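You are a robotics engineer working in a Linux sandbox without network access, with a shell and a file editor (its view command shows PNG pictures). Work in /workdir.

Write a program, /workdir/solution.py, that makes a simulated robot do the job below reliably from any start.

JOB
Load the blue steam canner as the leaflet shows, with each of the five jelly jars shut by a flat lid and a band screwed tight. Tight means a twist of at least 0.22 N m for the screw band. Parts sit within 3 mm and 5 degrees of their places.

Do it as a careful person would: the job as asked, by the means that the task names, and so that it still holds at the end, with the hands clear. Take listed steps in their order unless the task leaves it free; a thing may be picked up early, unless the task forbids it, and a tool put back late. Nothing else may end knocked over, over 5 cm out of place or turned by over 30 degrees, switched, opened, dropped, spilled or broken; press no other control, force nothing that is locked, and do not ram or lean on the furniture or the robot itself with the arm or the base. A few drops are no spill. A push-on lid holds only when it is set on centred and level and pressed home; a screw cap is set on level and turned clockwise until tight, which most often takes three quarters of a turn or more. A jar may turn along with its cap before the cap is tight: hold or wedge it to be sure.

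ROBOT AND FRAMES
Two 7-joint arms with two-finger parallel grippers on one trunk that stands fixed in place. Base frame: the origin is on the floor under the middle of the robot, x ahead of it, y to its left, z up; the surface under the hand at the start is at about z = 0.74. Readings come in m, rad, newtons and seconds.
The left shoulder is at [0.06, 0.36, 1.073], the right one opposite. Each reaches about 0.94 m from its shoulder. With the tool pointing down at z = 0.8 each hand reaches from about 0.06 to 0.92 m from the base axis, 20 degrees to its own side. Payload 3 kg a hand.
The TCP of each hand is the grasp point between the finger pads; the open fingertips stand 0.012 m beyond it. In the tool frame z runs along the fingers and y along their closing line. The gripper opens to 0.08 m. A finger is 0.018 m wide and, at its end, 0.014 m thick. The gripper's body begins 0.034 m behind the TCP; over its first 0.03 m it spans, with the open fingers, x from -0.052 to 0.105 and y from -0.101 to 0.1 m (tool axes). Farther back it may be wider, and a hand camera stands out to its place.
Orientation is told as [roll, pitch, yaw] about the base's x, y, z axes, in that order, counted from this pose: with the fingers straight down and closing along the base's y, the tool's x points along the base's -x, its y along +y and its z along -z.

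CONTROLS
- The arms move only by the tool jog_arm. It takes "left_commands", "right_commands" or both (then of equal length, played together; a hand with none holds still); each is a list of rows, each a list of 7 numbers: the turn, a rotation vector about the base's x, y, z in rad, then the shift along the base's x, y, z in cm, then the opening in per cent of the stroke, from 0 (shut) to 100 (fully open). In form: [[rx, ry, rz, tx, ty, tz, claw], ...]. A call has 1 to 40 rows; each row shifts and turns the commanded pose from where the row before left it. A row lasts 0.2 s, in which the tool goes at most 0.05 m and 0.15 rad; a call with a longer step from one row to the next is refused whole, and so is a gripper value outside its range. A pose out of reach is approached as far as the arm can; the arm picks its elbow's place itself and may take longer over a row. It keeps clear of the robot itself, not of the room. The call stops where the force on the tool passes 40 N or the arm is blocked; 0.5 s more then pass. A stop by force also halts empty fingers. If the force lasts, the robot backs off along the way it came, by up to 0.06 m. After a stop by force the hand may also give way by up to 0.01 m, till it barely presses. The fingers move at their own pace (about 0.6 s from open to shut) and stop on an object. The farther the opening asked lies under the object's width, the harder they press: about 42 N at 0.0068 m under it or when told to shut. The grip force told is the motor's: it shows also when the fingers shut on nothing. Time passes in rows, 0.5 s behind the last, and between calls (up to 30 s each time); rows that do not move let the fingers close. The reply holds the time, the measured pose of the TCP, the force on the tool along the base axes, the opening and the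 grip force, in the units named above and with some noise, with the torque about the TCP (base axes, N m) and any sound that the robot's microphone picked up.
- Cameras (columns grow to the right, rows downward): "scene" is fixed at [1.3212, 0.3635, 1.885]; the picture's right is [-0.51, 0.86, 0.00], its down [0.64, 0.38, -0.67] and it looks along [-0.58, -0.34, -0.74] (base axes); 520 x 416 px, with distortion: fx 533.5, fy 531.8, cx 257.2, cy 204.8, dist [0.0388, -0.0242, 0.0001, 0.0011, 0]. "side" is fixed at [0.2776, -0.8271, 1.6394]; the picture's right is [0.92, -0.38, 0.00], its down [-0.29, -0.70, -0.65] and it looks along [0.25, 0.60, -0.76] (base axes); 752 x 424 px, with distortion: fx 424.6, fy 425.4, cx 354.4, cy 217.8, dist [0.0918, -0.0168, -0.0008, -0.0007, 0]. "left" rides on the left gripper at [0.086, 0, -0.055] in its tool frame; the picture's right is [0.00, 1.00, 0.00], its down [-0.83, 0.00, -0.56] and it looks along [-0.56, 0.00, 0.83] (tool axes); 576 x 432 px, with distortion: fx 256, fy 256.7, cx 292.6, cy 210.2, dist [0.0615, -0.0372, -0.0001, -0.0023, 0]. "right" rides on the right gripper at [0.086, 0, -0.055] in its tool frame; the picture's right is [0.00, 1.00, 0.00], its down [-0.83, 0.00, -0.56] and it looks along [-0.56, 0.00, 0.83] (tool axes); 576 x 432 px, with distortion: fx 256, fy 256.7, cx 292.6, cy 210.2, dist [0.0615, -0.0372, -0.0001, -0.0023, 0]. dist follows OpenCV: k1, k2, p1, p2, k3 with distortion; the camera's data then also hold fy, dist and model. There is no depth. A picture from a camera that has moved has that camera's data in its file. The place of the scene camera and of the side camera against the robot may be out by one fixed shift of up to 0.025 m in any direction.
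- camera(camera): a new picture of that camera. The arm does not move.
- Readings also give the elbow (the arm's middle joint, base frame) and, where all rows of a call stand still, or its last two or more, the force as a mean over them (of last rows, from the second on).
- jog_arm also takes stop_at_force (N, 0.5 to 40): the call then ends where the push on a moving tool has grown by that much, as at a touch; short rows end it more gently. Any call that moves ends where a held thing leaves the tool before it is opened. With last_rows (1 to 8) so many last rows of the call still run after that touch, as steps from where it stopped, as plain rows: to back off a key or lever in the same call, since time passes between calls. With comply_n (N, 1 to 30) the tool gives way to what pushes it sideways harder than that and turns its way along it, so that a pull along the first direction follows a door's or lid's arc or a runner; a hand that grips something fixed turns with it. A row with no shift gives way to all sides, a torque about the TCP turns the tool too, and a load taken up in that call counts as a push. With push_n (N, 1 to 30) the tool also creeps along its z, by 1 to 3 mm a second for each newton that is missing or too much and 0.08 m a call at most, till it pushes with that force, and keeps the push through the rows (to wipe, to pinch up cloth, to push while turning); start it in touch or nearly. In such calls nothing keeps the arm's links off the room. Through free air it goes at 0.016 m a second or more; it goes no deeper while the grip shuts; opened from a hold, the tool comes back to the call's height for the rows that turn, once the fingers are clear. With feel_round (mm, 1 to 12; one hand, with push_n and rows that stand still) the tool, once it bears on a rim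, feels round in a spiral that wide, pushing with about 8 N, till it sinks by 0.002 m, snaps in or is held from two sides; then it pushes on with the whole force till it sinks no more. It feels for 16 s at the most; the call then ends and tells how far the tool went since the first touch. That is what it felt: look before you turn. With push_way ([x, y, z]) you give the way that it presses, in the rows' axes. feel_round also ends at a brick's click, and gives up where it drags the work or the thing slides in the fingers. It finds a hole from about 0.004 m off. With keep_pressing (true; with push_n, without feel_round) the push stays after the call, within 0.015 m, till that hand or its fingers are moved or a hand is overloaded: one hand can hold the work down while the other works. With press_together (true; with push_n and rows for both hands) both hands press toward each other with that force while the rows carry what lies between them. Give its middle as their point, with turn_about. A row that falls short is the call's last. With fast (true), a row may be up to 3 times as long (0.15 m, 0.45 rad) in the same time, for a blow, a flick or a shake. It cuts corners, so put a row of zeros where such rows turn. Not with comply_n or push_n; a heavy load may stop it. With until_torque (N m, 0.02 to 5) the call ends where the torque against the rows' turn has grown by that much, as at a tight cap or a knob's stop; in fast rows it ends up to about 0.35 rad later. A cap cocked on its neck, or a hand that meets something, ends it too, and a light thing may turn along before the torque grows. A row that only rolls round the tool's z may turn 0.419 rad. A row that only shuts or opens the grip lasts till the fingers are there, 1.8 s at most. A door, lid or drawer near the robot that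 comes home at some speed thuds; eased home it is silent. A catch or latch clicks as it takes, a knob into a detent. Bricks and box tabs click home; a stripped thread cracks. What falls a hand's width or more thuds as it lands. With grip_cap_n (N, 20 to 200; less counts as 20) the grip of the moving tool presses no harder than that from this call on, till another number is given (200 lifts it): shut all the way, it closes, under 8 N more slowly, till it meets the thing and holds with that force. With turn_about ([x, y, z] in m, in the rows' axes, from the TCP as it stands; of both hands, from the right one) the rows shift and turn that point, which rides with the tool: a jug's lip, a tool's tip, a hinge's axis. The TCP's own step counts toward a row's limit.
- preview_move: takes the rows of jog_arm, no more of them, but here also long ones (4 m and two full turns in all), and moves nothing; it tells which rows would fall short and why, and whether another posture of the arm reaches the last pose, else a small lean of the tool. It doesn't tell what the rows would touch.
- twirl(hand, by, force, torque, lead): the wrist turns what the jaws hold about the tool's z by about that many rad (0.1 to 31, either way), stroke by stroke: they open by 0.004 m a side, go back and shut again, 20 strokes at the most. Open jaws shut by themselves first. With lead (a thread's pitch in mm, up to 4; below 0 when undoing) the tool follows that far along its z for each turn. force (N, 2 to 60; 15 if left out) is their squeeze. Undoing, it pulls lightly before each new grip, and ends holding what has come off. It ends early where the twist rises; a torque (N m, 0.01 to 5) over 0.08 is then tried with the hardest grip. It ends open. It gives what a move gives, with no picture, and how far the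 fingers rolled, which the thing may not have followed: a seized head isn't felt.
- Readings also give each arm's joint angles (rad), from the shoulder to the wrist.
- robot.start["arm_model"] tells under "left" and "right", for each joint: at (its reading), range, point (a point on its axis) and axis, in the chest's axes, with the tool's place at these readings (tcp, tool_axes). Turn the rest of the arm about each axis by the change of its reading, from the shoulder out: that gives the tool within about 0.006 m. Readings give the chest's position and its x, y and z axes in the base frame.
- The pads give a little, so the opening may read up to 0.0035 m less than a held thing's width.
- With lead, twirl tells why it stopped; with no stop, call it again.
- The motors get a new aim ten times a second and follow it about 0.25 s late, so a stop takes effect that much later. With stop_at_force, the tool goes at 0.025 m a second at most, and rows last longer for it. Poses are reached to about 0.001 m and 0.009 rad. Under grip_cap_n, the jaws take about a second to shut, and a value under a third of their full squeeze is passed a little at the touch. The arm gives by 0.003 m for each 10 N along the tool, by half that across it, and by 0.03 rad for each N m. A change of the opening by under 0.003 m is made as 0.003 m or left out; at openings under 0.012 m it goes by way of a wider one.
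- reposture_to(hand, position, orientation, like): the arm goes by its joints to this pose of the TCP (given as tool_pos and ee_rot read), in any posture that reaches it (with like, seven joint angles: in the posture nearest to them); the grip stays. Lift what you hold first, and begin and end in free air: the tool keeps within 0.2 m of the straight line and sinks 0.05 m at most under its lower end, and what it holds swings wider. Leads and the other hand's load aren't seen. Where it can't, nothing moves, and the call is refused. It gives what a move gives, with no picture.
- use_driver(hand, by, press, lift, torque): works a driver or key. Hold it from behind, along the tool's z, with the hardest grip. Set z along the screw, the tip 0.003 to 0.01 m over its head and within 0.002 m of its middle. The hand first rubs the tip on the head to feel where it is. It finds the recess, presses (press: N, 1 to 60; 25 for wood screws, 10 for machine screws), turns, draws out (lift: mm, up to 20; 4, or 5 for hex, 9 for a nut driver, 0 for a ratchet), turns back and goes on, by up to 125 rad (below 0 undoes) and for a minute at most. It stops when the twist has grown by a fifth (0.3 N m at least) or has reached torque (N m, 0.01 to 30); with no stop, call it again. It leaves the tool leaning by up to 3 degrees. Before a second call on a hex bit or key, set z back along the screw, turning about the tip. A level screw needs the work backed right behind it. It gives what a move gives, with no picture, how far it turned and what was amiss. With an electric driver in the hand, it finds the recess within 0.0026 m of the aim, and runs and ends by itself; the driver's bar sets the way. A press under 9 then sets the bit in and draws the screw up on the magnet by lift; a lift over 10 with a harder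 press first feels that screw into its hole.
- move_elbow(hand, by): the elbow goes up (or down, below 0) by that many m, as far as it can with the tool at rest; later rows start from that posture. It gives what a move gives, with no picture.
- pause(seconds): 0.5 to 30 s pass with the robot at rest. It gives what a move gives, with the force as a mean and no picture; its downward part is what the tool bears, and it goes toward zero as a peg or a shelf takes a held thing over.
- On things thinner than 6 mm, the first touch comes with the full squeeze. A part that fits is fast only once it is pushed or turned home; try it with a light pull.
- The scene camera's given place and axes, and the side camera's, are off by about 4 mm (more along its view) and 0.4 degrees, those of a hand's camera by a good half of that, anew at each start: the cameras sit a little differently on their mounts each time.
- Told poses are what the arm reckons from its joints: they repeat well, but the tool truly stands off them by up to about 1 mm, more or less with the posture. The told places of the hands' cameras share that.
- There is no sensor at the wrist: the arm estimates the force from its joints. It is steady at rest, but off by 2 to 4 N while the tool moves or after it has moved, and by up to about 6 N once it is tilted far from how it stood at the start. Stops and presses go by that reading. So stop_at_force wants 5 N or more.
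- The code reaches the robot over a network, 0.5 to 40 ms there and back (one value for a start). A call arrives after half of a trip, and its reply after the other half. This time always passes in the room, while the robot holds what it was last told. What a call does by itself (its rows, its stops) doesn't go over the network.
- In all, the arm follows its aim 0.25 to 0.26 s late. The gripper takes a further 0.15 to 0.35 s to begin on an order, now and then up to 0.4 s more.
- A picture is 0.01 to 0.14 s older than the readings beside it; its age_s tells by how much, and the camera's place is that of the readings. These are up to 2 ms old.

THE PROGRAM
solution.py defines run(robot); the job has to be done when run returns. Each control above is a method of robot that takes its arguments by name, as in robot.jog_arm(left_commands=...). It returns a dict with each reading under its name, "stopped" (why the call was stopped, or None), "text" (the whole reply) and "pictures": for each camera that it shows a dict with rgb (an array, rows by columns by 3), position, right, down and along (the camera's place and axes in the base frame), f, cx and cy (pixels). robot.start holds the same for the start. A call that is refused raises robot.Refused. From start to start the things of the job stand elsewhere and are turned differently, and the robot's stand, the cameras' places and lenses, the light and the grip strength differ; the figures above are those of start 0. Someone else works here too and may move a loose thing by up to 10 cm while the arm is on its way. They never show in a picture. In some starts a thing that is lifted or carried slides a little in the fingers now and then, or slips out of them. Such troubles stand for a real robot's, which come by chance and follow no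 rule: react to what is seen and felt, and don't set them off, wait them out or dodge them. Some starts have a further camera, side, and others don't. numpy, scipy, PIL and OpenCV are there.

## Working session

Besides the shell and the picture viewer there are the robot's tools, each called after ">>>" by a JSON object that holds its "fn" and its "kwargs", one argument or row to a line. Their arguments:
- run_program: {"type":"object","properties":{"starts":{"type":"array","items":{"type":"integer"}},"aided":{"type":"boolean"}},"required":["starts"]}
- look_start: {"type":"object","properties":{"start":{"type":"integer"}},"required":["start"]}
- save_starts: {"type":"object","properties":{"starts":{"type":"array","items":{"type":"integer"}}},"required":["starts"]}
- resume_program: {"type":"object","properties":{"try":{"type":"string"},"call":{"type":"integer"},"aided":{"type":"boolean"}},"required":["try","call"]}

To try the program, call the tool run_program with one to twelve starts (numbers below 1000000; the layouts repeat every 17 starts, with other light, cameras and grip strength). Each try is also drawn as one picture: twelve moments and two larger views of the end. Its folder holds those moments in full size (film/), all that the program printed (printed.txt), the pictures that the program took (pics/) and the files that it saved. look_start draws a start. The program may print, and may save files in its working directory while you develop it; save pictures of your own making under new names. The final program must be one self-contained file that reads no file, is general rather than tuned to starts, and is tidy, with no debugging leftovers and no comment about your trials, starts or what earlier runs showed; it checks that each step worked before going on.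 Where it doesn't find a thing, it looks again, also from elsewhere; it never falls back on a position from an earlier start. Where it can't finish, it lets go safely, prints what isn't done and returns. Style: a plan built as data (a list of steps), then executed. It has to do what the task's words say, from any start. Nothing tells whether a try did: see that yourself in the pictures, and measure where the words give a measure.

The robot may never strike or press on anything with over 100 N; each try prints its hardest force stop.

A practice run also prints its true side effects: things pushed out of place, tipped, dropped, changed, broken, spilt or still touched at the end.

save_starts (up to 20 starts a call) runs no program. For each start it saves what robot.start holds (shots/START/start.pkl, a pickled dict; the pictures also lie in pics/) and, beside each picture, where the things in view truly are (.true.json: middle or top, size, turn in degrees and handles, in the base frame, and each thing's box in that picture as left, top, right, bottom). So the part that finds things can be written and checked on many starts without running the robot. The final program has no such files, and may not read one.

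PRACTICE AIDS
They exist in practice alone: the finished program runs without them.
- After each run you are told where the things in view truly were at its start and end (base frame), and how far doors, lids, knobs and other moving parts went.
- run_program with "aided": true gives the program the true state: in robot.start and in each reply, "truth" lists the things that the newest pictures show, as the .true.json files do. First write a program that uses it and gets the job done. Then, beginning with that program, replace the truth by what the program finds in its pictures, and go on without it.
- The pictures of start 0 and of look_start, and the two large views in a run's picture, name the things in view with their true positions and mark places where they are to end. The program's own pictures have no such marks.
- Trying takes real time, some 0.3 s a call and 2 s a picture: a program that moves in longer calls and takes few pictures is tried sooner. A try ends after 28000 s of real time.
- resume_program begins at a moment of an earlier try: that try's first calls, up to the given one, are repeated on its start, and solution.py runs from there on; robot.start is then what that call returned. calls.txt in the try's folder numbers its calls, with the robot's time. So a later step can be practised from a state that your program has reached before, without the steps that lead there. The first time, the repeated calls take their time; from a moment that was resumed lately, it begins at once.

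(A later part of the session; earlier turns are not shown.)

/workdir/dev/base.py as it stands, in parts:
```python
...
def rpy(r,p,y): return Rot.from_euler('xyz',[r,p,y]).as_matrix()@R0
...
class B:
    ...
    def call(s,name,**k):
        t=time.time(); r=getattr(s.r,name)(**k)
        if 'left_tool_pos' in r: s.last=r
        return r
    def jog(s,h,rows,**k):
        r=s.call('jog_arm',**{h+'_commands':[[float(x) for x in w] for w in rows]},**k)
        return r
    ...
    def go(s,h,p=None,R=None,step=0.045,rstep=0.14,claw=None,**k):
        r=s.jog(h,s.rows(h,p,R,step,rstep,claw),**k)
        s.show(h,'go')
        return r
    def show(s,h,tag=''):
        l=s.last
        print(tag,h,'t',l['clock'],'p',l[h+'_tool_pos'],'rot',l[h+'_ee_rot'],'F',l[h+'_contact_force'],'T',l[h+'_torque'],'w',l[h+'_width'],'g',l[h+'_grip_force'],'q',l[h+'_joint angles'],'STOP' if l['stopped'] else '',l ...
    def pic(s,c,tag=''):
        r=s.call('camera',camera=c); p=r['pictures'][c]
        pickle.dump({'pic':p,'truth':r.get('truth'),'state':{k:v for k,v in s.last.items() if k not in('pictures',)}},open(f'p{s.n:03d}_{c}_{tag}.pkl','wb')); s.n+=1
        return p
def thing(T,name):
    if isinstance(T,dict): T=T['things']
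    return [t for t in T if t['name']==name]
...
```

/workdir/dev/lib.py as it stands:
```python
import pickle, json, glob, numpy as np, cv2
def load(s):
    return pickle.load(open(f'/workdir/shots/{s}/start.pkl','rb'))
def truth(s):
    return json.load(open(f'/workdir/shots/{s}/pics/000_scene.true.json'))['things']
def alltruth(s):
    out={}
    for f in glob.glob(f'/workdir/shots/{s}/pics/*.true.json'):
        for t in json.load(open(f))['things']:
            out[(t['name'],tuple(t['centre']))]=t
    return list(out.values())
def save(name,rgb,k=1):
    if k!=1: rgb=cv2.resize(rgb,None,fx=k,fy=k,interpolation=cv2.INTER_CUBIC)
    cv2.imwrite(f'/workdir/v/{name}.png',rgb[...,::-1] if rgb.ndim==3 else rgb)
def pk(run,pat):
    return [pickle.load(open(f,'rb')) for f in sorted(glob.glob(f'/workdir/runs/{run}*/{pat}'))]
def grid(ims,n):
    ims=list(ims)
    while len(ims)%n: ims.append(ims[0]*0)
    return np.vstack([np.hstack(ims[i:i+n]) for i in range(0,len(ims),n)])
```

View /workdir/v/a.png

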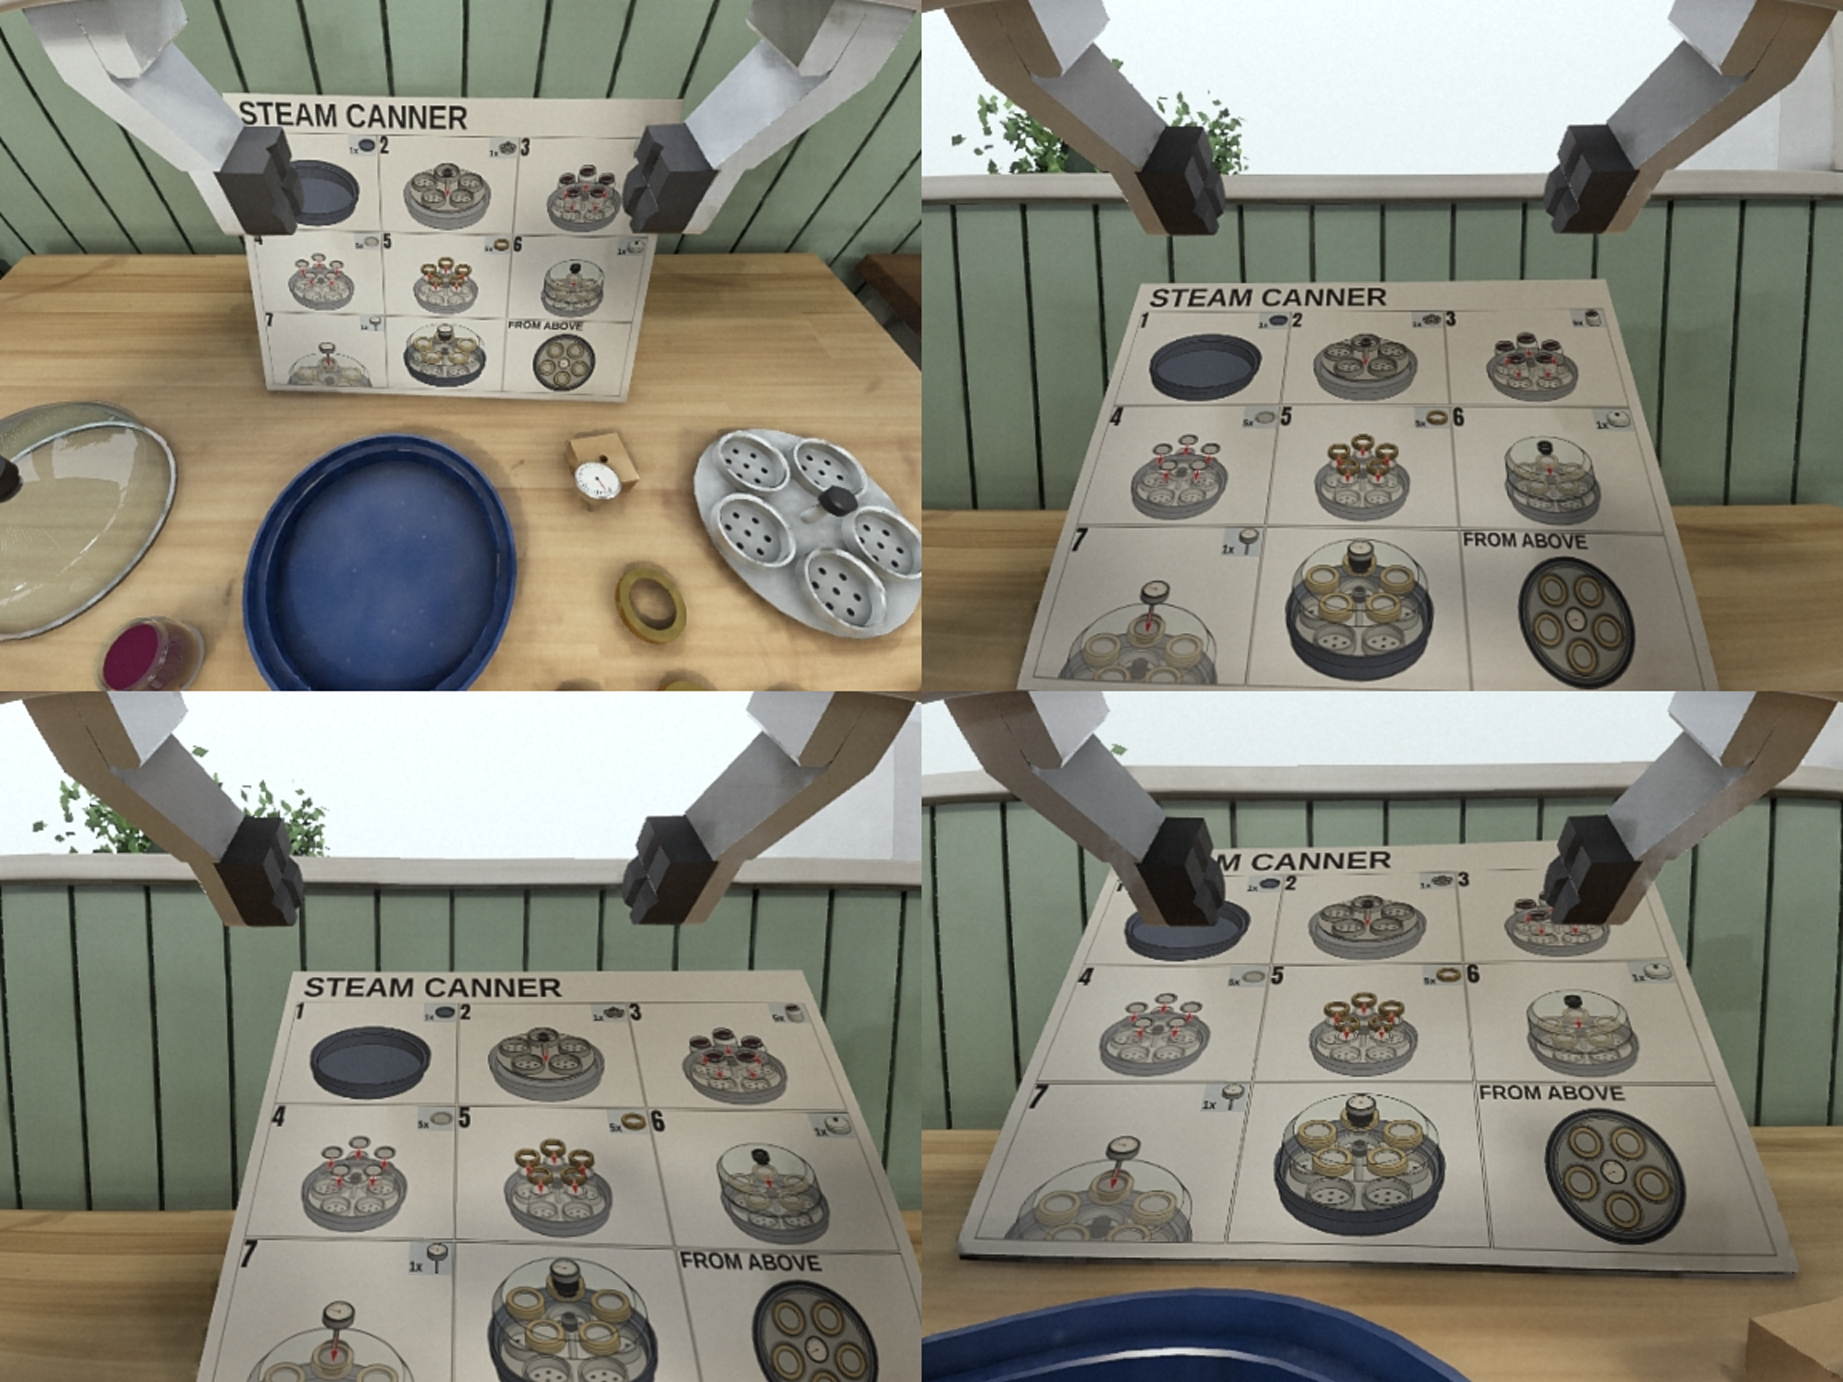

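View /workdir/v/b.png

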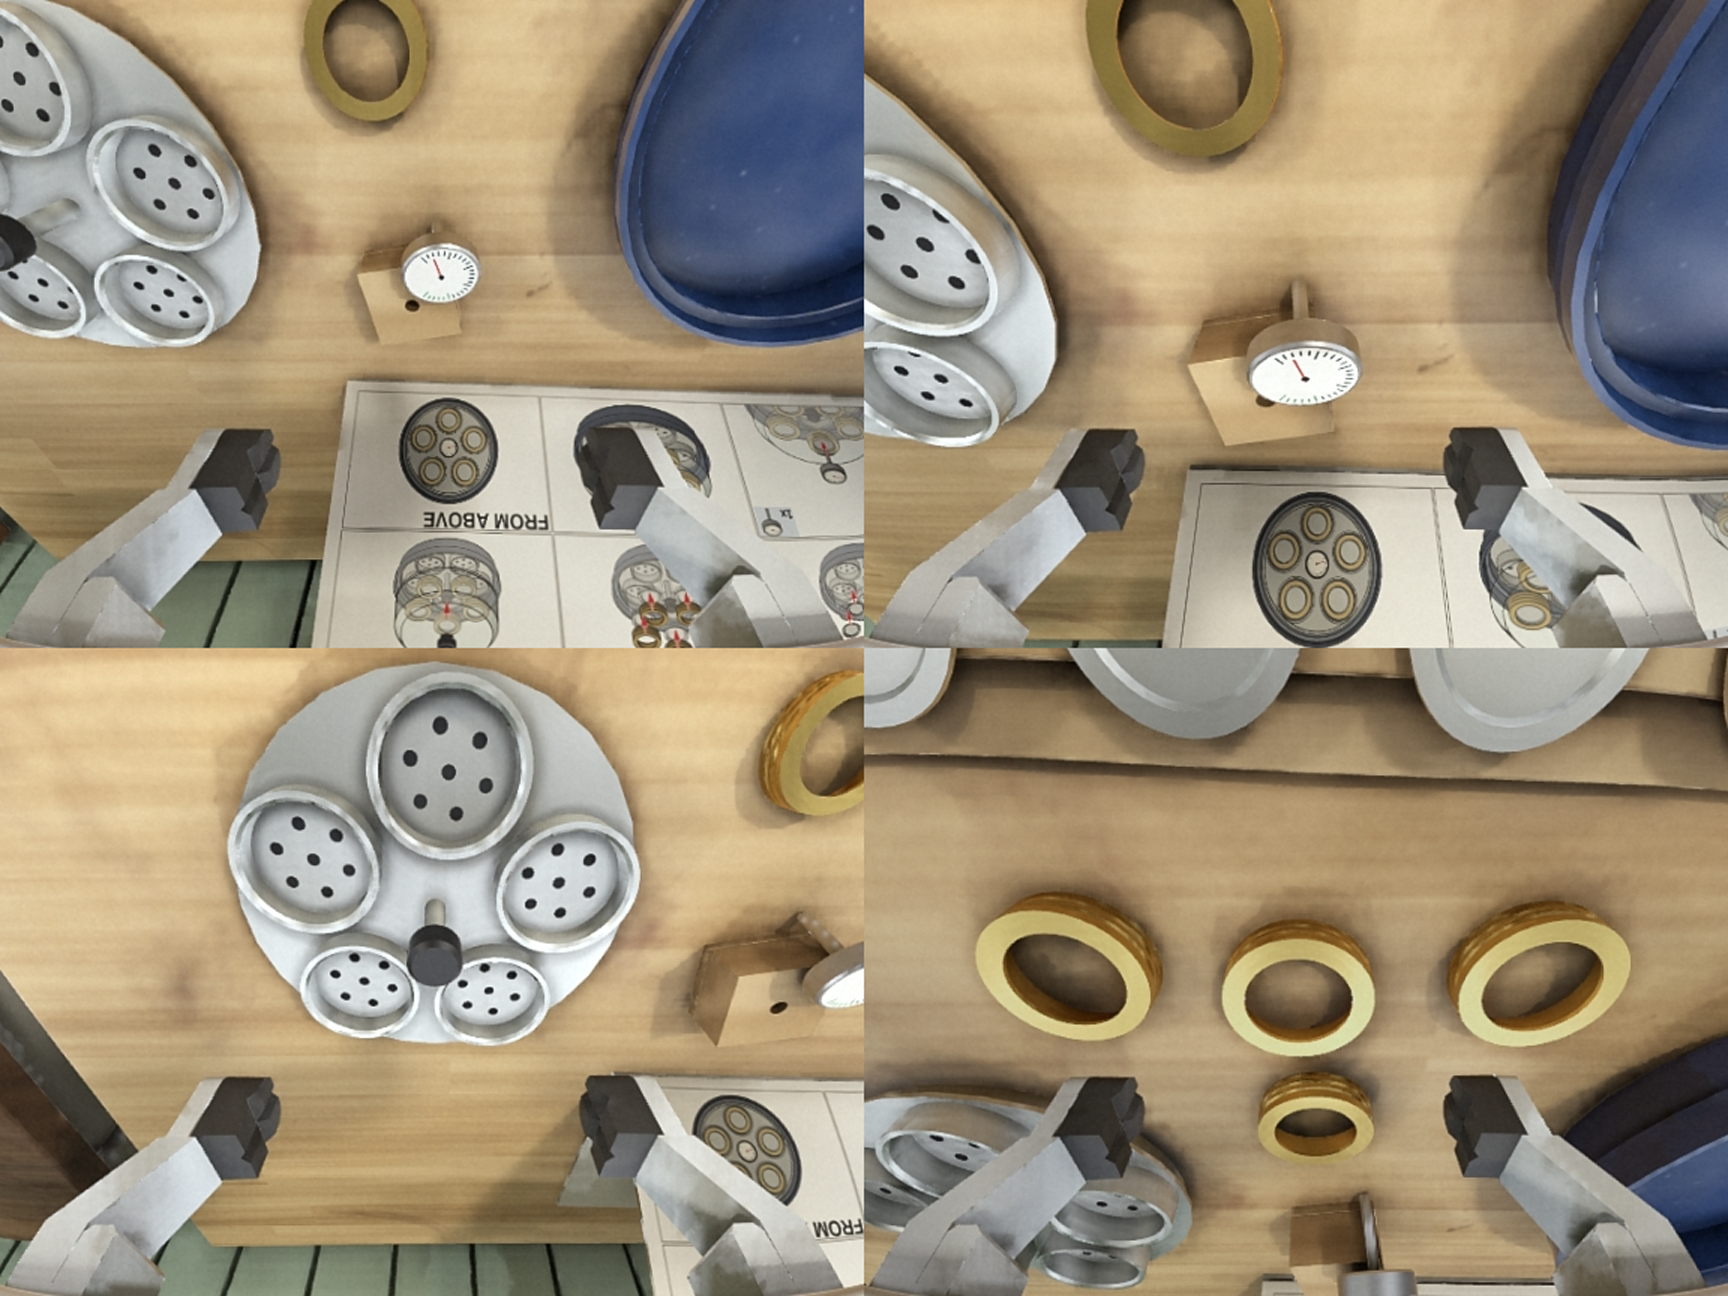

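View /workdir/v/c.png

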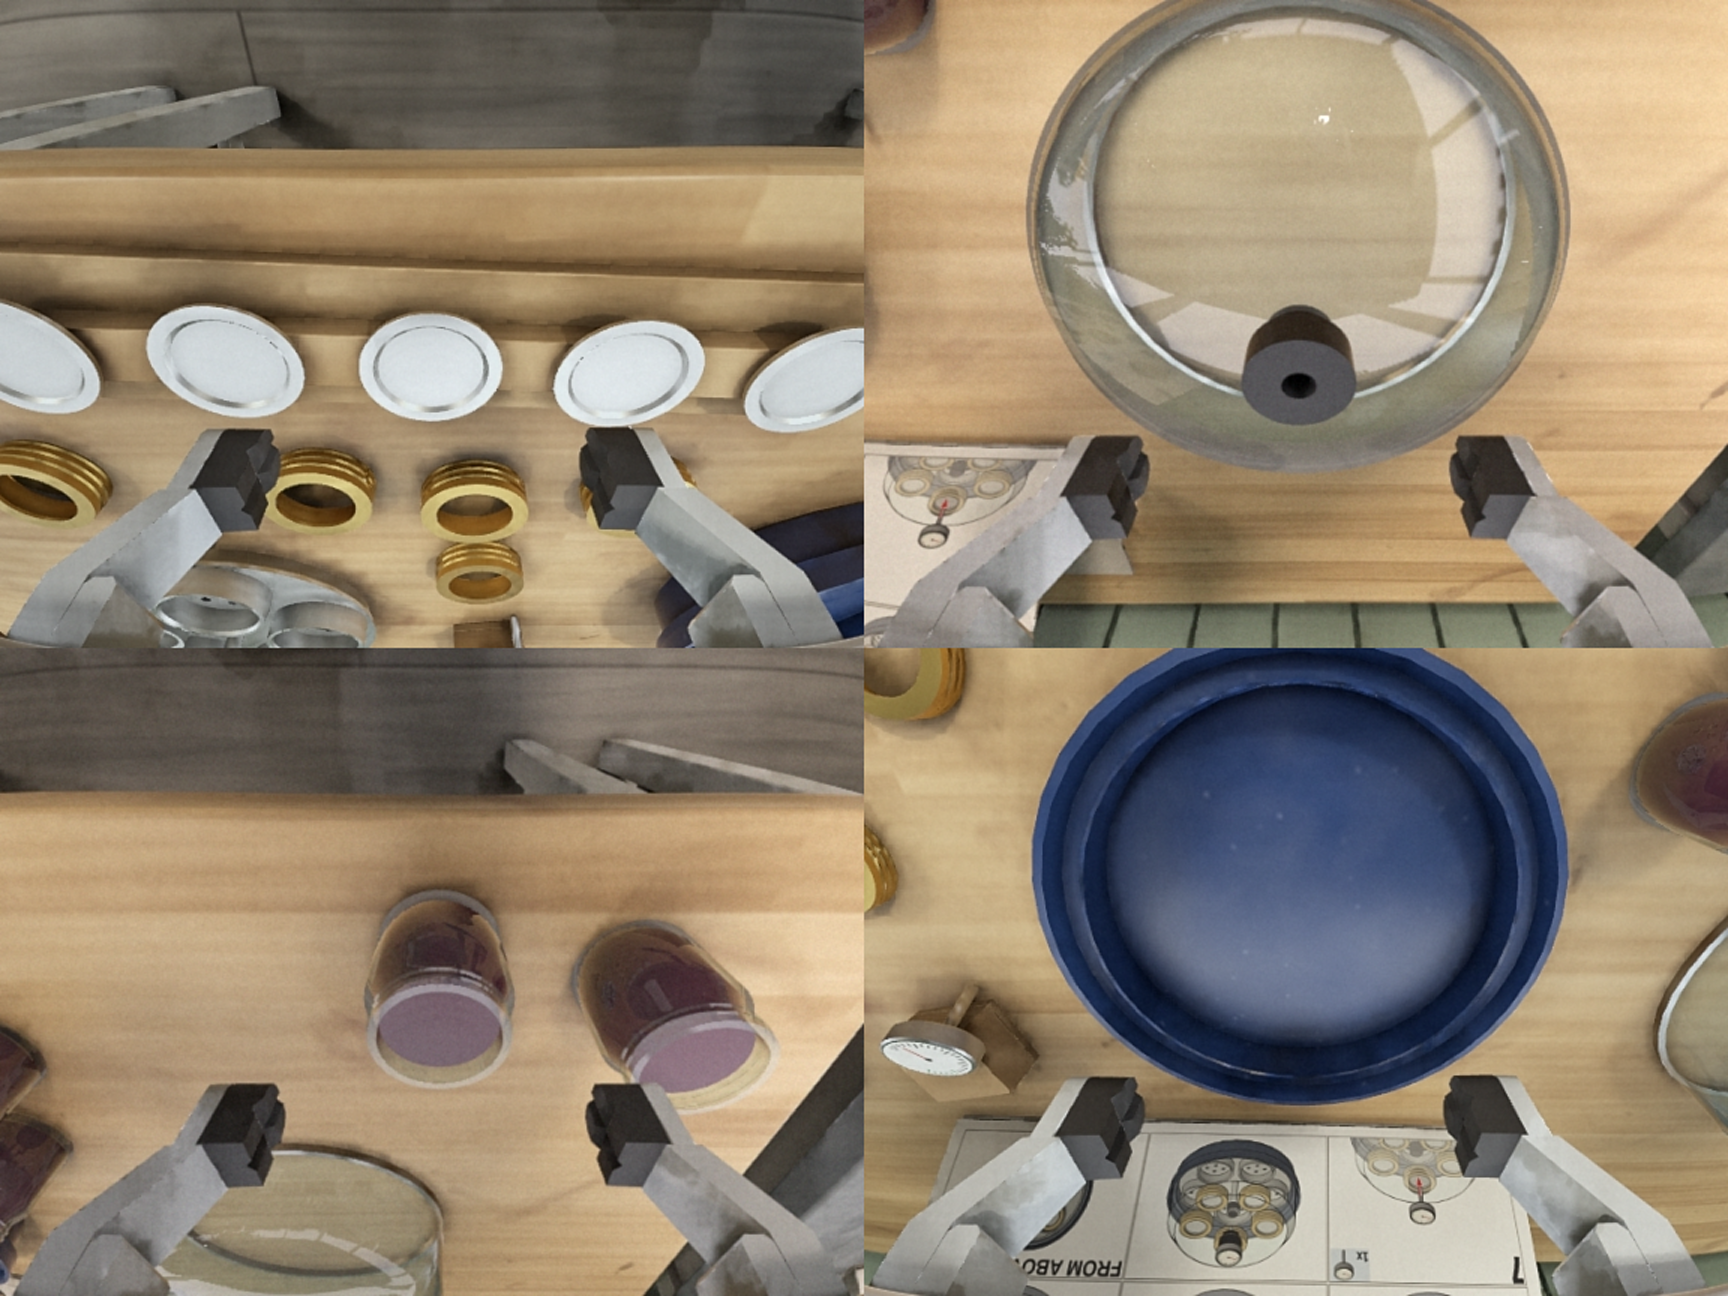

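View /workdir/runs/002_start0/film.png

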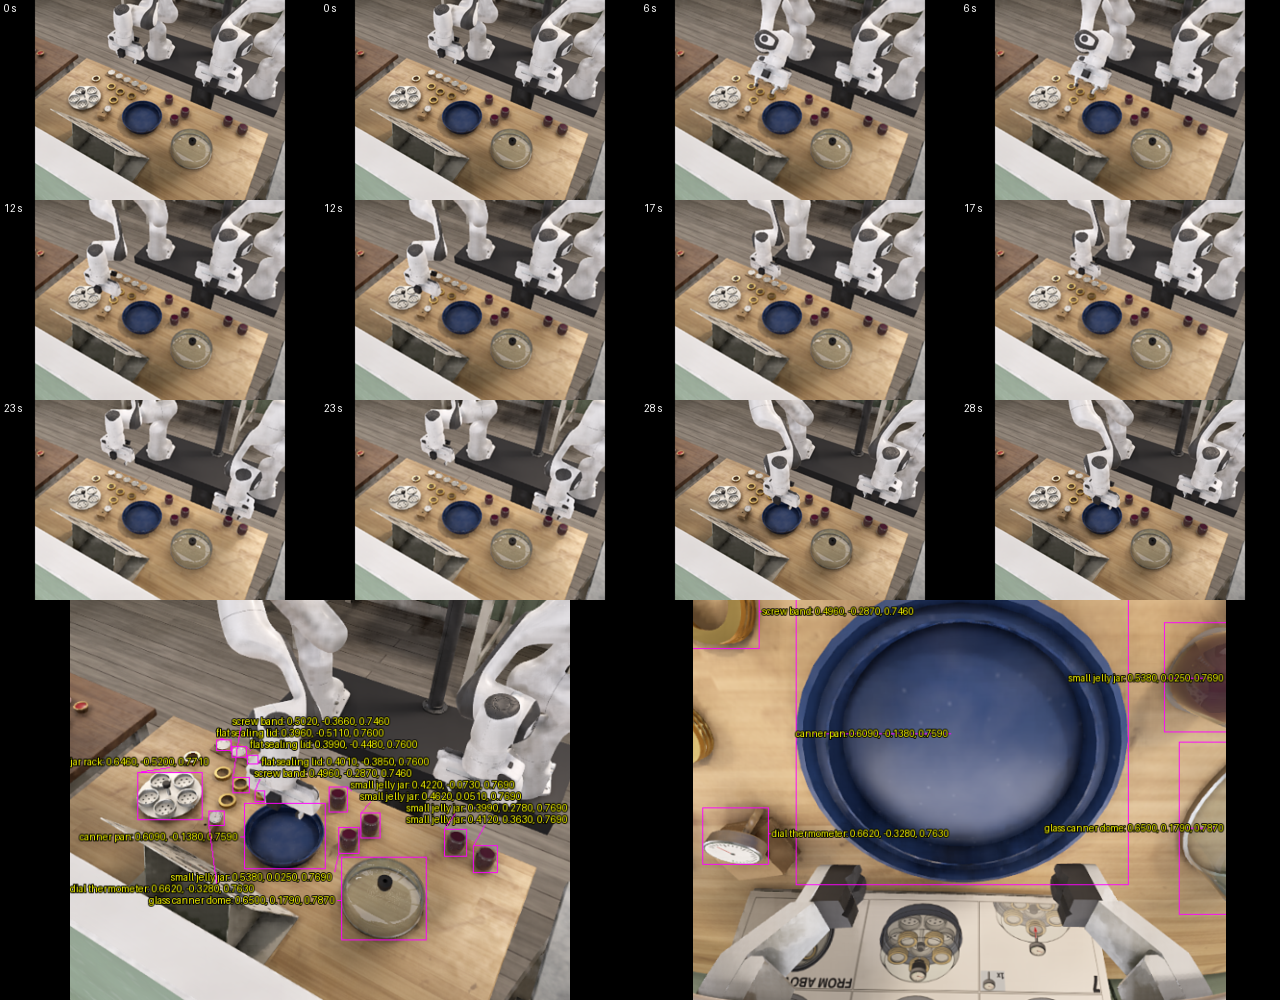

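```bash
cd /workdir; cat >> dev/lib.py <<'E'
def KD(p):
    return np.array([[p['f'],0,p['cx']],[0,p.get('fy',p['f']),p['cy']],[0,0,1.]]),np.array(p.get('dist',np.zeros(5)),float)
def RC(p):
    R=np.array([p['right'],p['down'],p['along']],float); u,_,v=np.linalg.svd(R); return u@v
def proj(p,P):
    P=np.asarray(P,float); c=(P-p['position'])@RC(p).T
    x=c[...,0]/c[...,2]; y=c[...,1]/c[...,2]; K,(k1,k2,p1,p2,k3)=KD(p); r2=x*x+y*y
    f=1+k1*r2+k2*r2*r2+k3*r2**3
    return np.stack([K[0,0]*(x*f+2*p1*x*y+p2*(r2+2*x*x))+K[0,2],K[1,1]*(y*f+p1*(r2+2*y*y)+2*p2*x*y)+K[1,2]],-1)
def ray(p,uv):
    K,D=KD(p); uv=np.asarray(uv,float)
    n=cv2.undistortPointsIter(uv.reshape(-1,1,2),K,D,None,None,(3,30,1e-9)).reshape(-1,2)
    d=np.c_[n,np.ones(len(n))]@RC(p); return (d/np.linalg.norm(d,axis=1)[:,None]).reshape(uv.shape[:-1]+(3,))
def back(p,uv,z):
    d=ray(p,uv); return p['position']+d*((z-p['position'][2])/d[...,2])[...,None]
def ortho(p,c,z,half,res):
    n=int(2*half/res); g=(np.arange(n)-(n-1)/2)*res
    X,Y=np.meshgrid(c[0]+g,c[1]+g,indexing='ij')
    uv=proj(p,np.stack([X,Y,np.full_like(X,z)],-1)).astype(np.float32)
    return cv2.remap(p['rgb'],uv[...,0],uv[...,1],cv2.INTER_CUBIC)
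def circ(c,r,z,n=90):
    a=np.linspace(0,2*np.pi,n,endpoint=False); return np.c_[c[0]+r*np.cos(a),c[1]+r*np.sin(a),np.full(n,z)]
def overlay(p,curves,k=3,box=None):
    im=cv2.resize(p['rgb'],None,fx=k,fy=k,interpolation=cv2.INTER_CUBIC)
    cols=[(255,0,0),(0,255,0),(0,255,255),(255,0,255),(255,255,0),(0,0,255)]
    for i,c in enumerate(curves):
        for u,v in (proj(p,c)+.5)*k-.5:
            if abs(u)<1e4 and abs(v)<1e4: cv2.circle(im,(int(round(u)),int(round(v))),1,cols[i%6],-1)
    if box is not None: im=im[box[1]*k:box[3]*k,box[0]*k:box[2]*k]
    return im
def symm(p,c,uv):
    "radius and height of a point seen at uv lying in the vertical plane through the camera and the axis c"
    d=ray(p,uv); return d
E
cd dev; python3 -c "
from lib import *
P=[d['pic'] for d in pk('002','p*.pkl')]
# two points (near and far) on a circle about a known axis -> radius and height
def rz(p,c,uv1,uv2):
    from scipy.optimize import least_squares
    f=lambda x:[np.hypot(*(back(p,uv,x[1])[:2]-c))-x[0] for uv in(uv1,uv2)]
    return least_squares(f,[.03,.76]).x.round(4)
print('pan rim outer',rz(P[11],(.609,-.138),((1032-864)/1.5,(865-648)/1.5),((1300-864)/1.5,(1104-648)/1.5)))
# dark holes
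from scipy import ndimage as ni
def holes(p):
    g=cv2.cvtColor(p['rgb'],cv2.COLOR_RGB2GRAY).astype(np.float32)
    bg=cv2.morphologyEx(g,cv2.MORPH_CLOSE,np.ones((21,21),np.uint8))
    m=(g<0.45*bg); l,n=ni.label(m); out=[]
    for i,s in enumerate(ni.find_objects(l)):
        a=(l[s]==i+1).sum()
        if 12<a<200 and a>0.6*l[s].size: out.append(ni.center_of_mass(l==i+1)[::-1])
    return np.array(out)
h=holes(P[6]); 
for z in(0.743,0.746):
  w=back(P[6],h,z)[:,:2]-(.646,-.52); w=w[np.hypot(*w.T)<.09]
  from scipy.cluster.hierarchy import fcluster,linkage
  l=fcluster(linkage(w),.018,'distance'); C=[]
  for i in set(l):
    q=w[l==i]; c=q.mean(0); C.append(c); print(z,len(q),c.round(4),np.hypot(*c).round(4),np.degrees(np.arctan2(c[1],c[0])).round(1),np.hypot(*(q-c).T).round(4),np.degrees(np.arctan2(*(q-c).T[::-1])).round())
save('a',np.hstack([ortho(P[6],(.646,-.52),0.76,0.1,0.00025),ortho(P[11],(.609,-.138),0.778,0.125,0.0003125)]))
"
```

```text
pan rim outer [0.1185 0.7697]
0.743 7 [-0.0109  0.0581] 0.0591 100.7 [0.017  0.0171 0.0169 0.0001 0.0169 0.017  0.0169] [-168.  132. -107. -107.   72.  -48.   12.]
0.743 7 [0.057  0.0282] 0.0636 26.3 [0.017  0.0168 0.0165 0.0002 0.0167 0.0169 0.0167] [-167.  132. -107.  -93.   72.  -48.   13.]
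0.743 7 [-0.0603  0.0024] 0.0603 177.7 [0.0169 0.017  0.0169 0.     0.0169 0.017  0.0169] [-168.  132. -108.   28.   72.  -48.   12.]
0.743 7 [-0.0226 -0.0618] 0.0658 -110.1 [0.0169 0.0169 0.0169 0.0001 0.0169 0.0168 0.0169] [-168.  133. -107.  149.   72.  -48.   12.]
0.743 7 [ 0.0497 -0.0458] 0.0676 -42.7 [0.017  0.0169 0.017  0.     0.017  0.017  0.0168] [-168.  131. -107. -124.   73.  -48.   12.]
0.746 7 [-0.0122  0.0571] 0.0583 102.0 [0.0167 0.0168 0.0166 0.0001 0.0166 0.0168 0.0167] [-168.  132. -107. -107.   72.  -48.   12.]
0.746 7 [0.0547 0.0277] 0.0613 26.8 [0.0167 0.0165 0.0163 0.0002 0.0165 0.0166 0.0164] [-167.  132. -107.  -93.   72.  -48.   13.]
0.746 7 [-0.0607  0.0023] 0.0607 177.8 [0.0166 0.0167 0.0166 0.     0.0166 0.0167 0.0166] [-168.  132. -108.   28.   72.  -48.   12.]
0.746 7 [-0.0237 -0.0609] 0.0653 -111.3 [0.0166 0.0167 0.0166 0.0001 0.0166 0.0165 0.0166] [-168.  133. -107.  149.   72.  -48.   12.]
0.746 7 [ 0.0475 -0.0451] 0.0655 -43.5 [0.0167 0.0167 0.0167 0.     0.0167 0.0168 0.0165] [-168.  131. -107. -124.   73.  -48.   12.]
```

View /workdir/v/a.png

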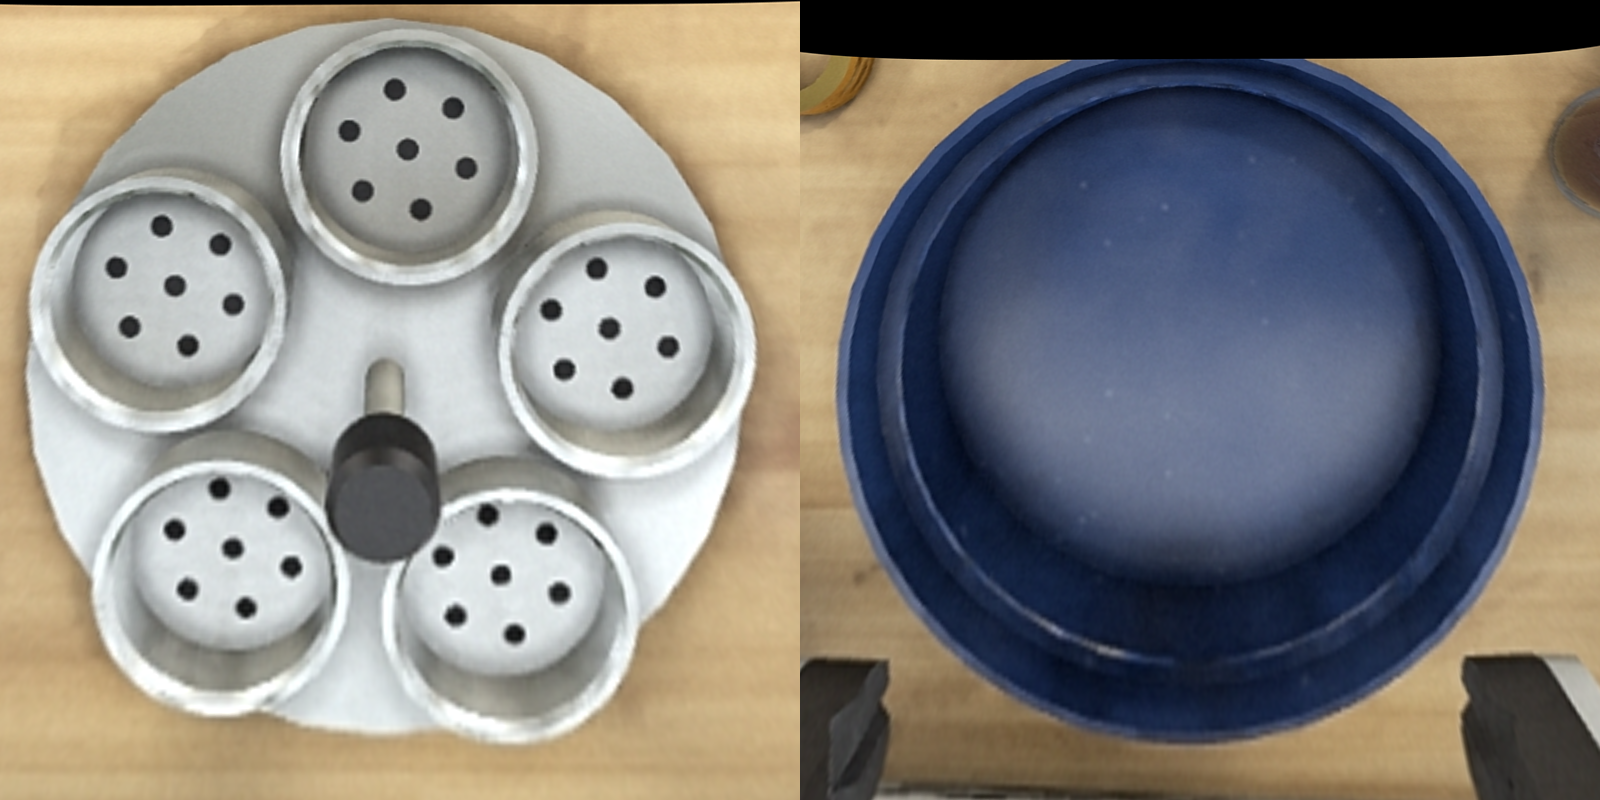

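```bash
cd /workdir; cat >> dev/base.py <<'E'
def tr(b,names):
    T=b.call('camera',camera='scene')['truth']
    for n in names:
        print('   TRUE',n,[(t['centre'],t['yaw'],t['tilt']) for t in thing(T,n)])
    return T
def grip(b,h,claw,**k):
    b.claw[h]=claw; r=b.jog(h,[[0,0,0,0,0,0,claw]]*3,**k); b.show(h,'grip'); return r
def touch(b,h,dz,f=6,step=0.002):
    n=int(np.ceil(dz/step)); r=b.jog(h,[[0,0,0,0,0,-dz/n*100,b.claw[h]]]*n,stop_at_force=f); b.show(h,'touch'); return r
def go2(b,h,p,R):
    b.go(h,p,R); b.go(h,p,R)
E
cat dev/base.py > solution.py; cat >> solution.py <<'E'
def run(robot):
    b=B(robot); V=rpy(0,0,0); h='right'
    # pads seen from the other hand
    b.go('left',[0.5,0.10,1.05],rpy(0,0,-np.pi/2))
    b.go('right',[0.5,-0.12,1.0],rpy(0.5,0,0)); b.pic('left','pads')
    b.go('right',[0.5,-0.3,1.0],V)
    b.go('left',[0.48,0.25,1.05],V)
    b.go(h,[0.646,-0.52,0.87],V); go2(b,h,[0.646,-0.52,0.82],V); b.pic(h,'rack')
    b.go(h,[0.646,-0.52,0.796],V,claw=60); grip(b,h,0); b.pic(h,'rackheld')
    b.go(h,[0.646,-0.52,0.87],V); tr(b,['jar rack']); b.pic(h,'rackheld')
    b.go(h,[0.609,-0.138,0.87],V); go2(b,h,[0.609,-0.138,0.84],V); b.pic(h,'rackheld'); tr(b,['jar rack'])
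    touch(b,h,0.05); grip(b,h,60); b.go(h,[0.609,-0.138,0.87],V); b.pic(h,'rackin'); tr(b,['jar rack','canner pan'])
    b.go(h,[0.45,-0.138,0.9],V,claw=100);  go2(b,h,[0.422,-0.073,0.83],V); b.pic(h,'jar')
    b.go(h,[0.422,-0.073,0.785],V); grip(b,h,0); b.pic(h,'jarheld')
    b.go(h,[0.422,-0.073,0.88],V); b.pic(h,'jarheld'); tr(b,['small jelly jar'])
    b.call('pause',seconds=1); b.show(h)
    a=np.radians(174); P=np.array([0.609+0.062*np.cos(a),-0.138+0.062*np.sin(a)])
    b.go(h,[*P,0.88],V); go2(b,h,[*P,0.82],V); b.pic(h,'jarheld')
    touch(b,h,0.04); grip(b,h,80); b.go(h,[*P,0.85],V); b.pic(h,'jarin'); tr(b,['small jelly jar'])
    b.go(h,[0.407,-0.259,0.85],V,claw=75); go2(b,h,[0.407,-0.259,0.79],rpy(0,0,1.5)); b.pic(h,'lid')
    go2(b,h,[0.407,-0.259,0.768],rpy(0,0,1.5)); grip(b,h,0); b.pic(h,'lidheld')
    b.go(h,[0.407,-0.259,0.85],rpy(0,0,1.5)); b.pic(h,'lidheld'); tr(b,['flat sealing lid'])
    b.go(h,[*P,0.85],V); go2(b,h,[*P,0.825],V); b.pic(h,'lidheld')
    touch(b,h,0.025); b.pic(h,'lidon'); grip(b,h,75);  b.go(h,[*P,0.85],V); b.pic(h,'lidon'); tr(b,['flat sealing lid','small jelly jar'])
    b.go(h,[0.496,-0.287,0.85],V,claw=80); go2(b,h,[0.496,-0.287,0.78],rpy(0,0,1.0)); b.pic(h,'band')
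    go2(b,h,[0.496,-0.287,0.755],rpy(0,0,1.0)); grip(b,h,0); b.pic(h,'bandheld')
    b.go(h,[0.496,-0.287,0.85],rpy(0,0,1.0)); b.pic(h,'bandheld'); tr(b,['screw band'])
    b.go(h,[*P,0.85],V); go2(b,h,[*P,0.83],V); b.pic(h,'bandheld')
    touch(b,h,0.03); b.pic(h,'bandon'); tr(b,['screw band','flat sealing lid','small jelly jar'])
E
cat > dev/pr.sh <<'E'
#!/bin/bash
# print a run's log without the joint angles
sed -e 's/ q \[[^]]*\]//' /workdir/runs/$1*/printed.txt | cut -c1-${2:-260}
E
chmod +x dev/pr.sh
```

```text
(no output)
```

>>> {"fn": "run_program", "kwargs": {
  "starts": [0],
  "aided": true
}}

```text
start 0: the program ran to its end; ended at 78 s after 84 calls; force stops 0; side effects: jc band is still touched; picture: runs/003_start0/film.png
truly, at the start (base frame, m): canner pan middle [0.609, -0.138, 0.759], turned -89.0 degrees; jar rack middle [0.646, -0.52, 0.771], turned -168.0 degrees; small jelly jar middle [0.412, 0.363, 0.769], turned -88.0 degrees; flat sealing lid middle [0.407, -0.259, 0.76], turned -92.0 degrees; small jelly jar middle [0.399, 0.278, 0.769], turned -5.0 degrees; flat sealing lid middle [0.404, -0.322, 0.76], turned -92.0 degrees; small jelly jar middle [0.462, 0.051, 0.769], turned -67.0 degrees; flat sealing lid middle [0.401, -0.385, 0.76], turned -92.0 degrees; small jelly jar middle [0.422, -0.073, 0.769], turned -3.0 degrees; flat sealing lid middle [0.399, -0.448, 0.76], turned -92.0 degrees; small jelly jar middle [0.538, 0.025, 0.769], turned -93.0 degrees; flat sealing lid middle [0.396, -0.511, 0.76], turned -92.0 degrees; glass canner dome middle [0.65, 0.179, 0.787], turned 5.0 degrees; dial thermometer middle [0.662, -0.328, 0.763], turned 0.0 degrees; screw band middle [0.496, -0.287, 0.746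], turned -86.0 degrees; screw band middle [0.502, -0.366, 0.746], turned -88.0 degrees
truly, at the end (base frame, m): canner pan middle [0.609, -0.138, 0.759], turned -89.0 degrees; jar rack middle [0.607, -0.137, 0.775], turned -168.0 degrees; small jelly jar middle [0.412, 0.363, 0.769], turned -88.0 degrees; flat sealing lid middle [0.547, -0.132, 0.813], turned -178.0 degrees; small jelly jar middle [0.399, 0.278, 0.769], turned -5.0 degrees; flat sealing lid middle [0.404, -0.322, 0.76], turned -92.0 degrees; small jelly jar middle [0.462, 0.051, 0.769], turned -67.0 degrees; flat sealing lid middle [0.401, -0.385, 0.76], turned -92.0 degrees; small jelly jar middle [0.547, -0.131, 0.784], turned -7.0 degrees; flat sealing lid middle [0.399, -0.448, 0.76], turned -92.0 degrees; small jelly jar middle [0.538, 0.025, 0.769], turned -93.0 degrees; flat sealing lid middle [0.396, -0.511, 0.76], turned -92.0 degrees; glass canner dome middle [0.65, 0.179, 0.787], turned 5.0 degrees; dial thermometer middle [0.662, -0.328, 0.763], turned 0.0 degrees; screw band middle [0.547, -0.131, 0.814], turned -143.0 degrees; screw band middle [0.502, -0.366, 0.746], turned -88.0 degrees
-1.2, 2.4] T [0.08, 0.06, 0.07] w 0.064 g 0.1 q [-0.033, 0.356, 0.155, 2.553, -0.236, 0.246, -0.665]  
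go right t 67.8 p [0.4968, -0.2875, 0.7801] rot [-0.002, -0.002, 1.002] F [0.0, -0.8, 1.8] T [0.04, 0.03, 0.08] w 0.064 g 0.1 q [-0.037, 0.356, 0.155, 2.555, -0.234, 0.237, -0.667]  
go right t 68.6 p [0.4953, -0.2867, 0.7549] rot [0.0, 0.004, 1.002] F [0.2, -2.3, 0.4] T [0.18, 0.15, 0.03] w 0.064 g 0.0 q [0.005, 0.435, 0.11, 2.532, -0.269, 0.185, -0.634]  
go right t 69.5 p [0.496, -0.2873, 0.7548] rot [-0.004, -0.004, 0.993] F [-0.3, -2.6, -0.5] T [0.16, 0.17, 0.03] w 0.064 g 0.1 q [0.002, 0.435, 0.11, 2.534, -0.265, 0.175, -0.63]  
grip right t 71.0 p [0.4961, -0.2872, 0.7549] rot [-0.004, -0.002, 0.996] F [0.1, -2.2, -0.5] T [0.17, 0.17, 0.07] w 0.0502 g 42.2 q [0.002, 0.435, 0.11, 2.534, -0.267, 0.178, -0.632]  
go right t 72.2 p [0.4959, -0.2873, 0.8496] rot [0.005, -0.002, 0.995] F [1.9, -0.9, -0.5] T [0.01, 0.39, 0.07] w 0.0502 g 42.4 q [-0.127, 0.141, 0.276, 2.59, -0.082, 0.421, -0.773]  
   TRUE screw band [([0.496, -0.287, 0.841], -86.0, 1), ([0.502, -0.366, 0.746], -88.0, 0)]
go right t 74.4 p [0.5473, -0.1304, 0.8495] rot [0.0, -0.002, 0.01] F [0.3, -1.8, -0.4] T [0.08, 0.08, 0.02] w 0.0502 g 41.9 q [0.255, 0.344, 0.176, 2.264, -0.115, 0.541, 0.511]  
go right t 75.2 p [0.5476, -0.1321, 0.8305] rot [-0.004, 0.005, -0.005] F [-0.1, -0.9, 0.6] T [-0.06, 0.16, 0.06] w 0.0502 g 41.8 q [0.264, 0.389, 0.162, 2.255, -0.129, 0.511, 0.532]  
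go right t 75.9 p [0.5469, -0.1312, 0.8305] rot [0.0, -0.003, -0.004] F [-0.1, -1.0, -0.1] T [-0.09, 0.19, 0.08] w 0.0502 g 41.6 q [0.265, 0.386, 0.162, 2.264, -0.129, 0.497, 0.534]  
touch right t 77.6 p [0.5466, -0.1317, 0.8226] rot [0.0, -0.002, -0.004] F [-0.3, -0.5, 0.6] T [-0.06, 0.06, 0.18] w 0.0502 g 42.1 q [0.271, 0.405, 0.157, 2.26, -0.136, 0.482, 0.539] STOP stopped in row 5 (right hand): the force on the tool changed by as much as was asked; the commanded pose now lies on the row's line, as far along as the tool got
   TRUE screw band [([0.547, -0.131, 0.814], -143.0, 0), ([0.502, -0.366, 0.746], -88.0, 0)]
   TRUE flat sealing lid [([0.547, -0.132, 0.813], -178.0, 0), ([0.404, -0.322, 0.76], -92.0, 0), ([0.401, -0.385, 0.76], -92.0, 0), ([0.399, -0.448, 0.76], -92.0, 0), ([0.396, -0.511, 0.76], -92.0, 0)]
   TRUE small jelly jar [([0.412, 0.363, 0.769], -88.0, 0), ([0.399, 0.278, 0.769], -5.0, 0), ([0.462, 0.051, 0.769], -67.0, 0), ([0.547, -0.131, 0.784], -7.0, 0), ([0.538, 0.025, 0.769], -93.0, 0)]
```

```bash
cd /workdir; dev/pr.sh 003 170 | grep -v '^go'; cd dev; python3 -c "
from lib import *
P=[d['pic']['rgb'] for d in pk('003','p*.pkl')]
print(len(P))
save('a',grid(P[:9],3))
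save('b',grid(P[9:],4),0.85)
"
```

```text
grip right t 15.5 p [0.6453, -0.5198, 0.7961] rot [0.002, -0.002, 0.005] F [-0.2, -2.6, -0.1] T [0.36, 0.07, 0.2] w 0.0215 g 42.3  
   TRUE jar rack [([0.646, -0.52, 0.845], -168.0, 0)]
   TRUE jar rack [([0.61, -0.138, 0.816], -168.0, 0)]
touch right t 25.8 p [0.6097, -0.138, 0.8001] rot [0.0, 0.0, 0.002] F [1.8, -1.4, -2.0] T [0.21, 0.41, 0.06] w 0.0215 g 42.4 STOP stopped in row 23 (right hand): the forc
grip right t 27.4 p [0.6097, -0.138, 0.8] rot [0.0, 0.0, 0.002] F [2.1, -1.4, 0.2] T [0.16, 0.45, 0.04] w 0.0485 g 0.0  
   TRUE jar rack [([0.61, -0.138, 0.775], -168.0, 0)]
   TRUE canner pan [([0.609, -0.138, 0.759], -89.0, 0)]
grip right t 34.7 p [0.4218, -0.0737, 0.7843] rot [-0.002, -0.002, 0.002] F [0.2, -2.2, 1.1] T [0.19, 0.12, 0.1] w 0.0512 g 42.1  
   TRUE small jelly jar [([0.412, 0.363, 0.769], -88.0, 0), ([0.399, 0.278, 0.769], -5.0, 0), ([0.462, 0.051, 0.769], -67.0, 0), ([0.422, -0.073, 0.865], -3.0, 0), ([0.53
 right t 37.5 p [0.4228, -0.0731, 0.8805] rot [-0.002, -0.002, 0.002] F [0.7, -0.3, -1.0] T [-0.07, 0.22, 0.04] w 0.0512 g 41.6  
touch right t 43.7 p [0.5472, -0.1311, 0.7996] rot [-0.005, 0.0, 0.004] F [1.7, -2.5, 0.2] T [0.16, 0.29, 0.03] w 0.0508 g 41.2 STOP stopped in row 12 (right hand): the f
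grip right t 45.2 p [0.5472, -0.1311, 0.7996] rot [-0.005, 0.0, 0.004] F [1.6, -2.4, 0.4] T [0.13, 0.31, 0.04] w 0.064 g 0.1  
   TRUE small jelly jar [([0.412, 0.363, 0.769], -88.0, 0), ([0.399, 0.278, 0.769], -5.0, 0), ([0.462, 0.051, 0.769], -67.0, 0), ([0.547, -0.131, 0.784], -6.0, 0), ([0.53
grip right t 54.3 p [0.4068, -0.2593, 0.7685] rot [-0.002, 0.002, 1.496] F [0.4, -0.9, 0.8] T [0.1, 0.1, 0.12] w 0.0429 g 42.0  
   TRUE flat sealing lid [([0.406, -0.258, 0.842], -92.0, 0), ([0.404, -0.322, 0.76], -92.0, 0), ([0.401, -0.385, 0.76], -92.0, 0), ([0.399, -0.448, 0.76], -92.0, 0), ([0
touch right t 61.0 p [0.5477, -0.1321, 0.8251] rot [0.002, 0.004, 0.003] F [1.9, 0.0, 0.4] T [-0.07, 0.35, 0.09] w 0.0429 g 41.9 STOP stopped in row 3 (right hand): the f
grip right t 62.5 p [0.5477, -0.132, 0.8251] rot [0.002, 0.004, 0.003] F [1.9, 0.1, 0.4] T [-0.07, 0.35, 0.09] w 0.0601 g 0.0  
   TRUE flat sealing lid [([0.548, -0.13, 0.813], -178.0, 0), ([0.404, -0.322, 0.76], -92.0, 0), ([0.401, -0.385, 0.76], -92.0, 0), ([0.399, -0.448, 0.76], -92.0, 0), ([0
   TRUE small jelly jar [([0.412, 0.363, 0.769], -88.0, 0), ([0.399, 0.278, 0.769], -5.0, 0), ([0.462, 0.051, 0.769], -67.0, 0), ([0.548, -0.131, 0.784], -6.0, 0), ([0.53
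grip right t 71.0 p [0.4961, -0.2872, 0.7549] rot [-0.004, -0.002, 0.996] F [0.1, -2.2, -0.5] T [0.17, 0.17, 0.07] w 0.0502 g 42.2  
   TRUE screw band [([0.496, -0.287, 0.841], -86.0, 1), ([0.502, -0.366, 0.746], -88.0, 0)]
touch right t 77.6 p [0.5466, -0.1317, 0.8226] rot [0.0, -0.002, -0.004] F [-0.3, -0.5, 0.6] T [-0.06, 0.06, 0.18] w 0.0502 g 42.1 STOP stopped in row 5 (right hand): the
   TRUE screw band [([0.547, -0.131, 0.814], -143.0, 0), ([0.502, -0.366, 0.746], -88.0, 0)]
   TRUE flat sealing lid [([0.547, -0.132, 0.813], -178.0, 0), ([0.404, -0.322, 0.76], -92.0, 0), ([0.401, -0.385, 0.76], -92.0, 0), ([0.399, -0.448, 0.76], -92.0, 0), ([
   TRUE small jelly jar [([0.412, 0.363, 0.769], -88.0, 0), ([0.399, 0.278, 0.769], -5.0, 0), ([0.462, 0.051, 0.769], -67.0, 0), ([0.547, -0.131, 0.784], -7.0, 0), ([0.53
22
```

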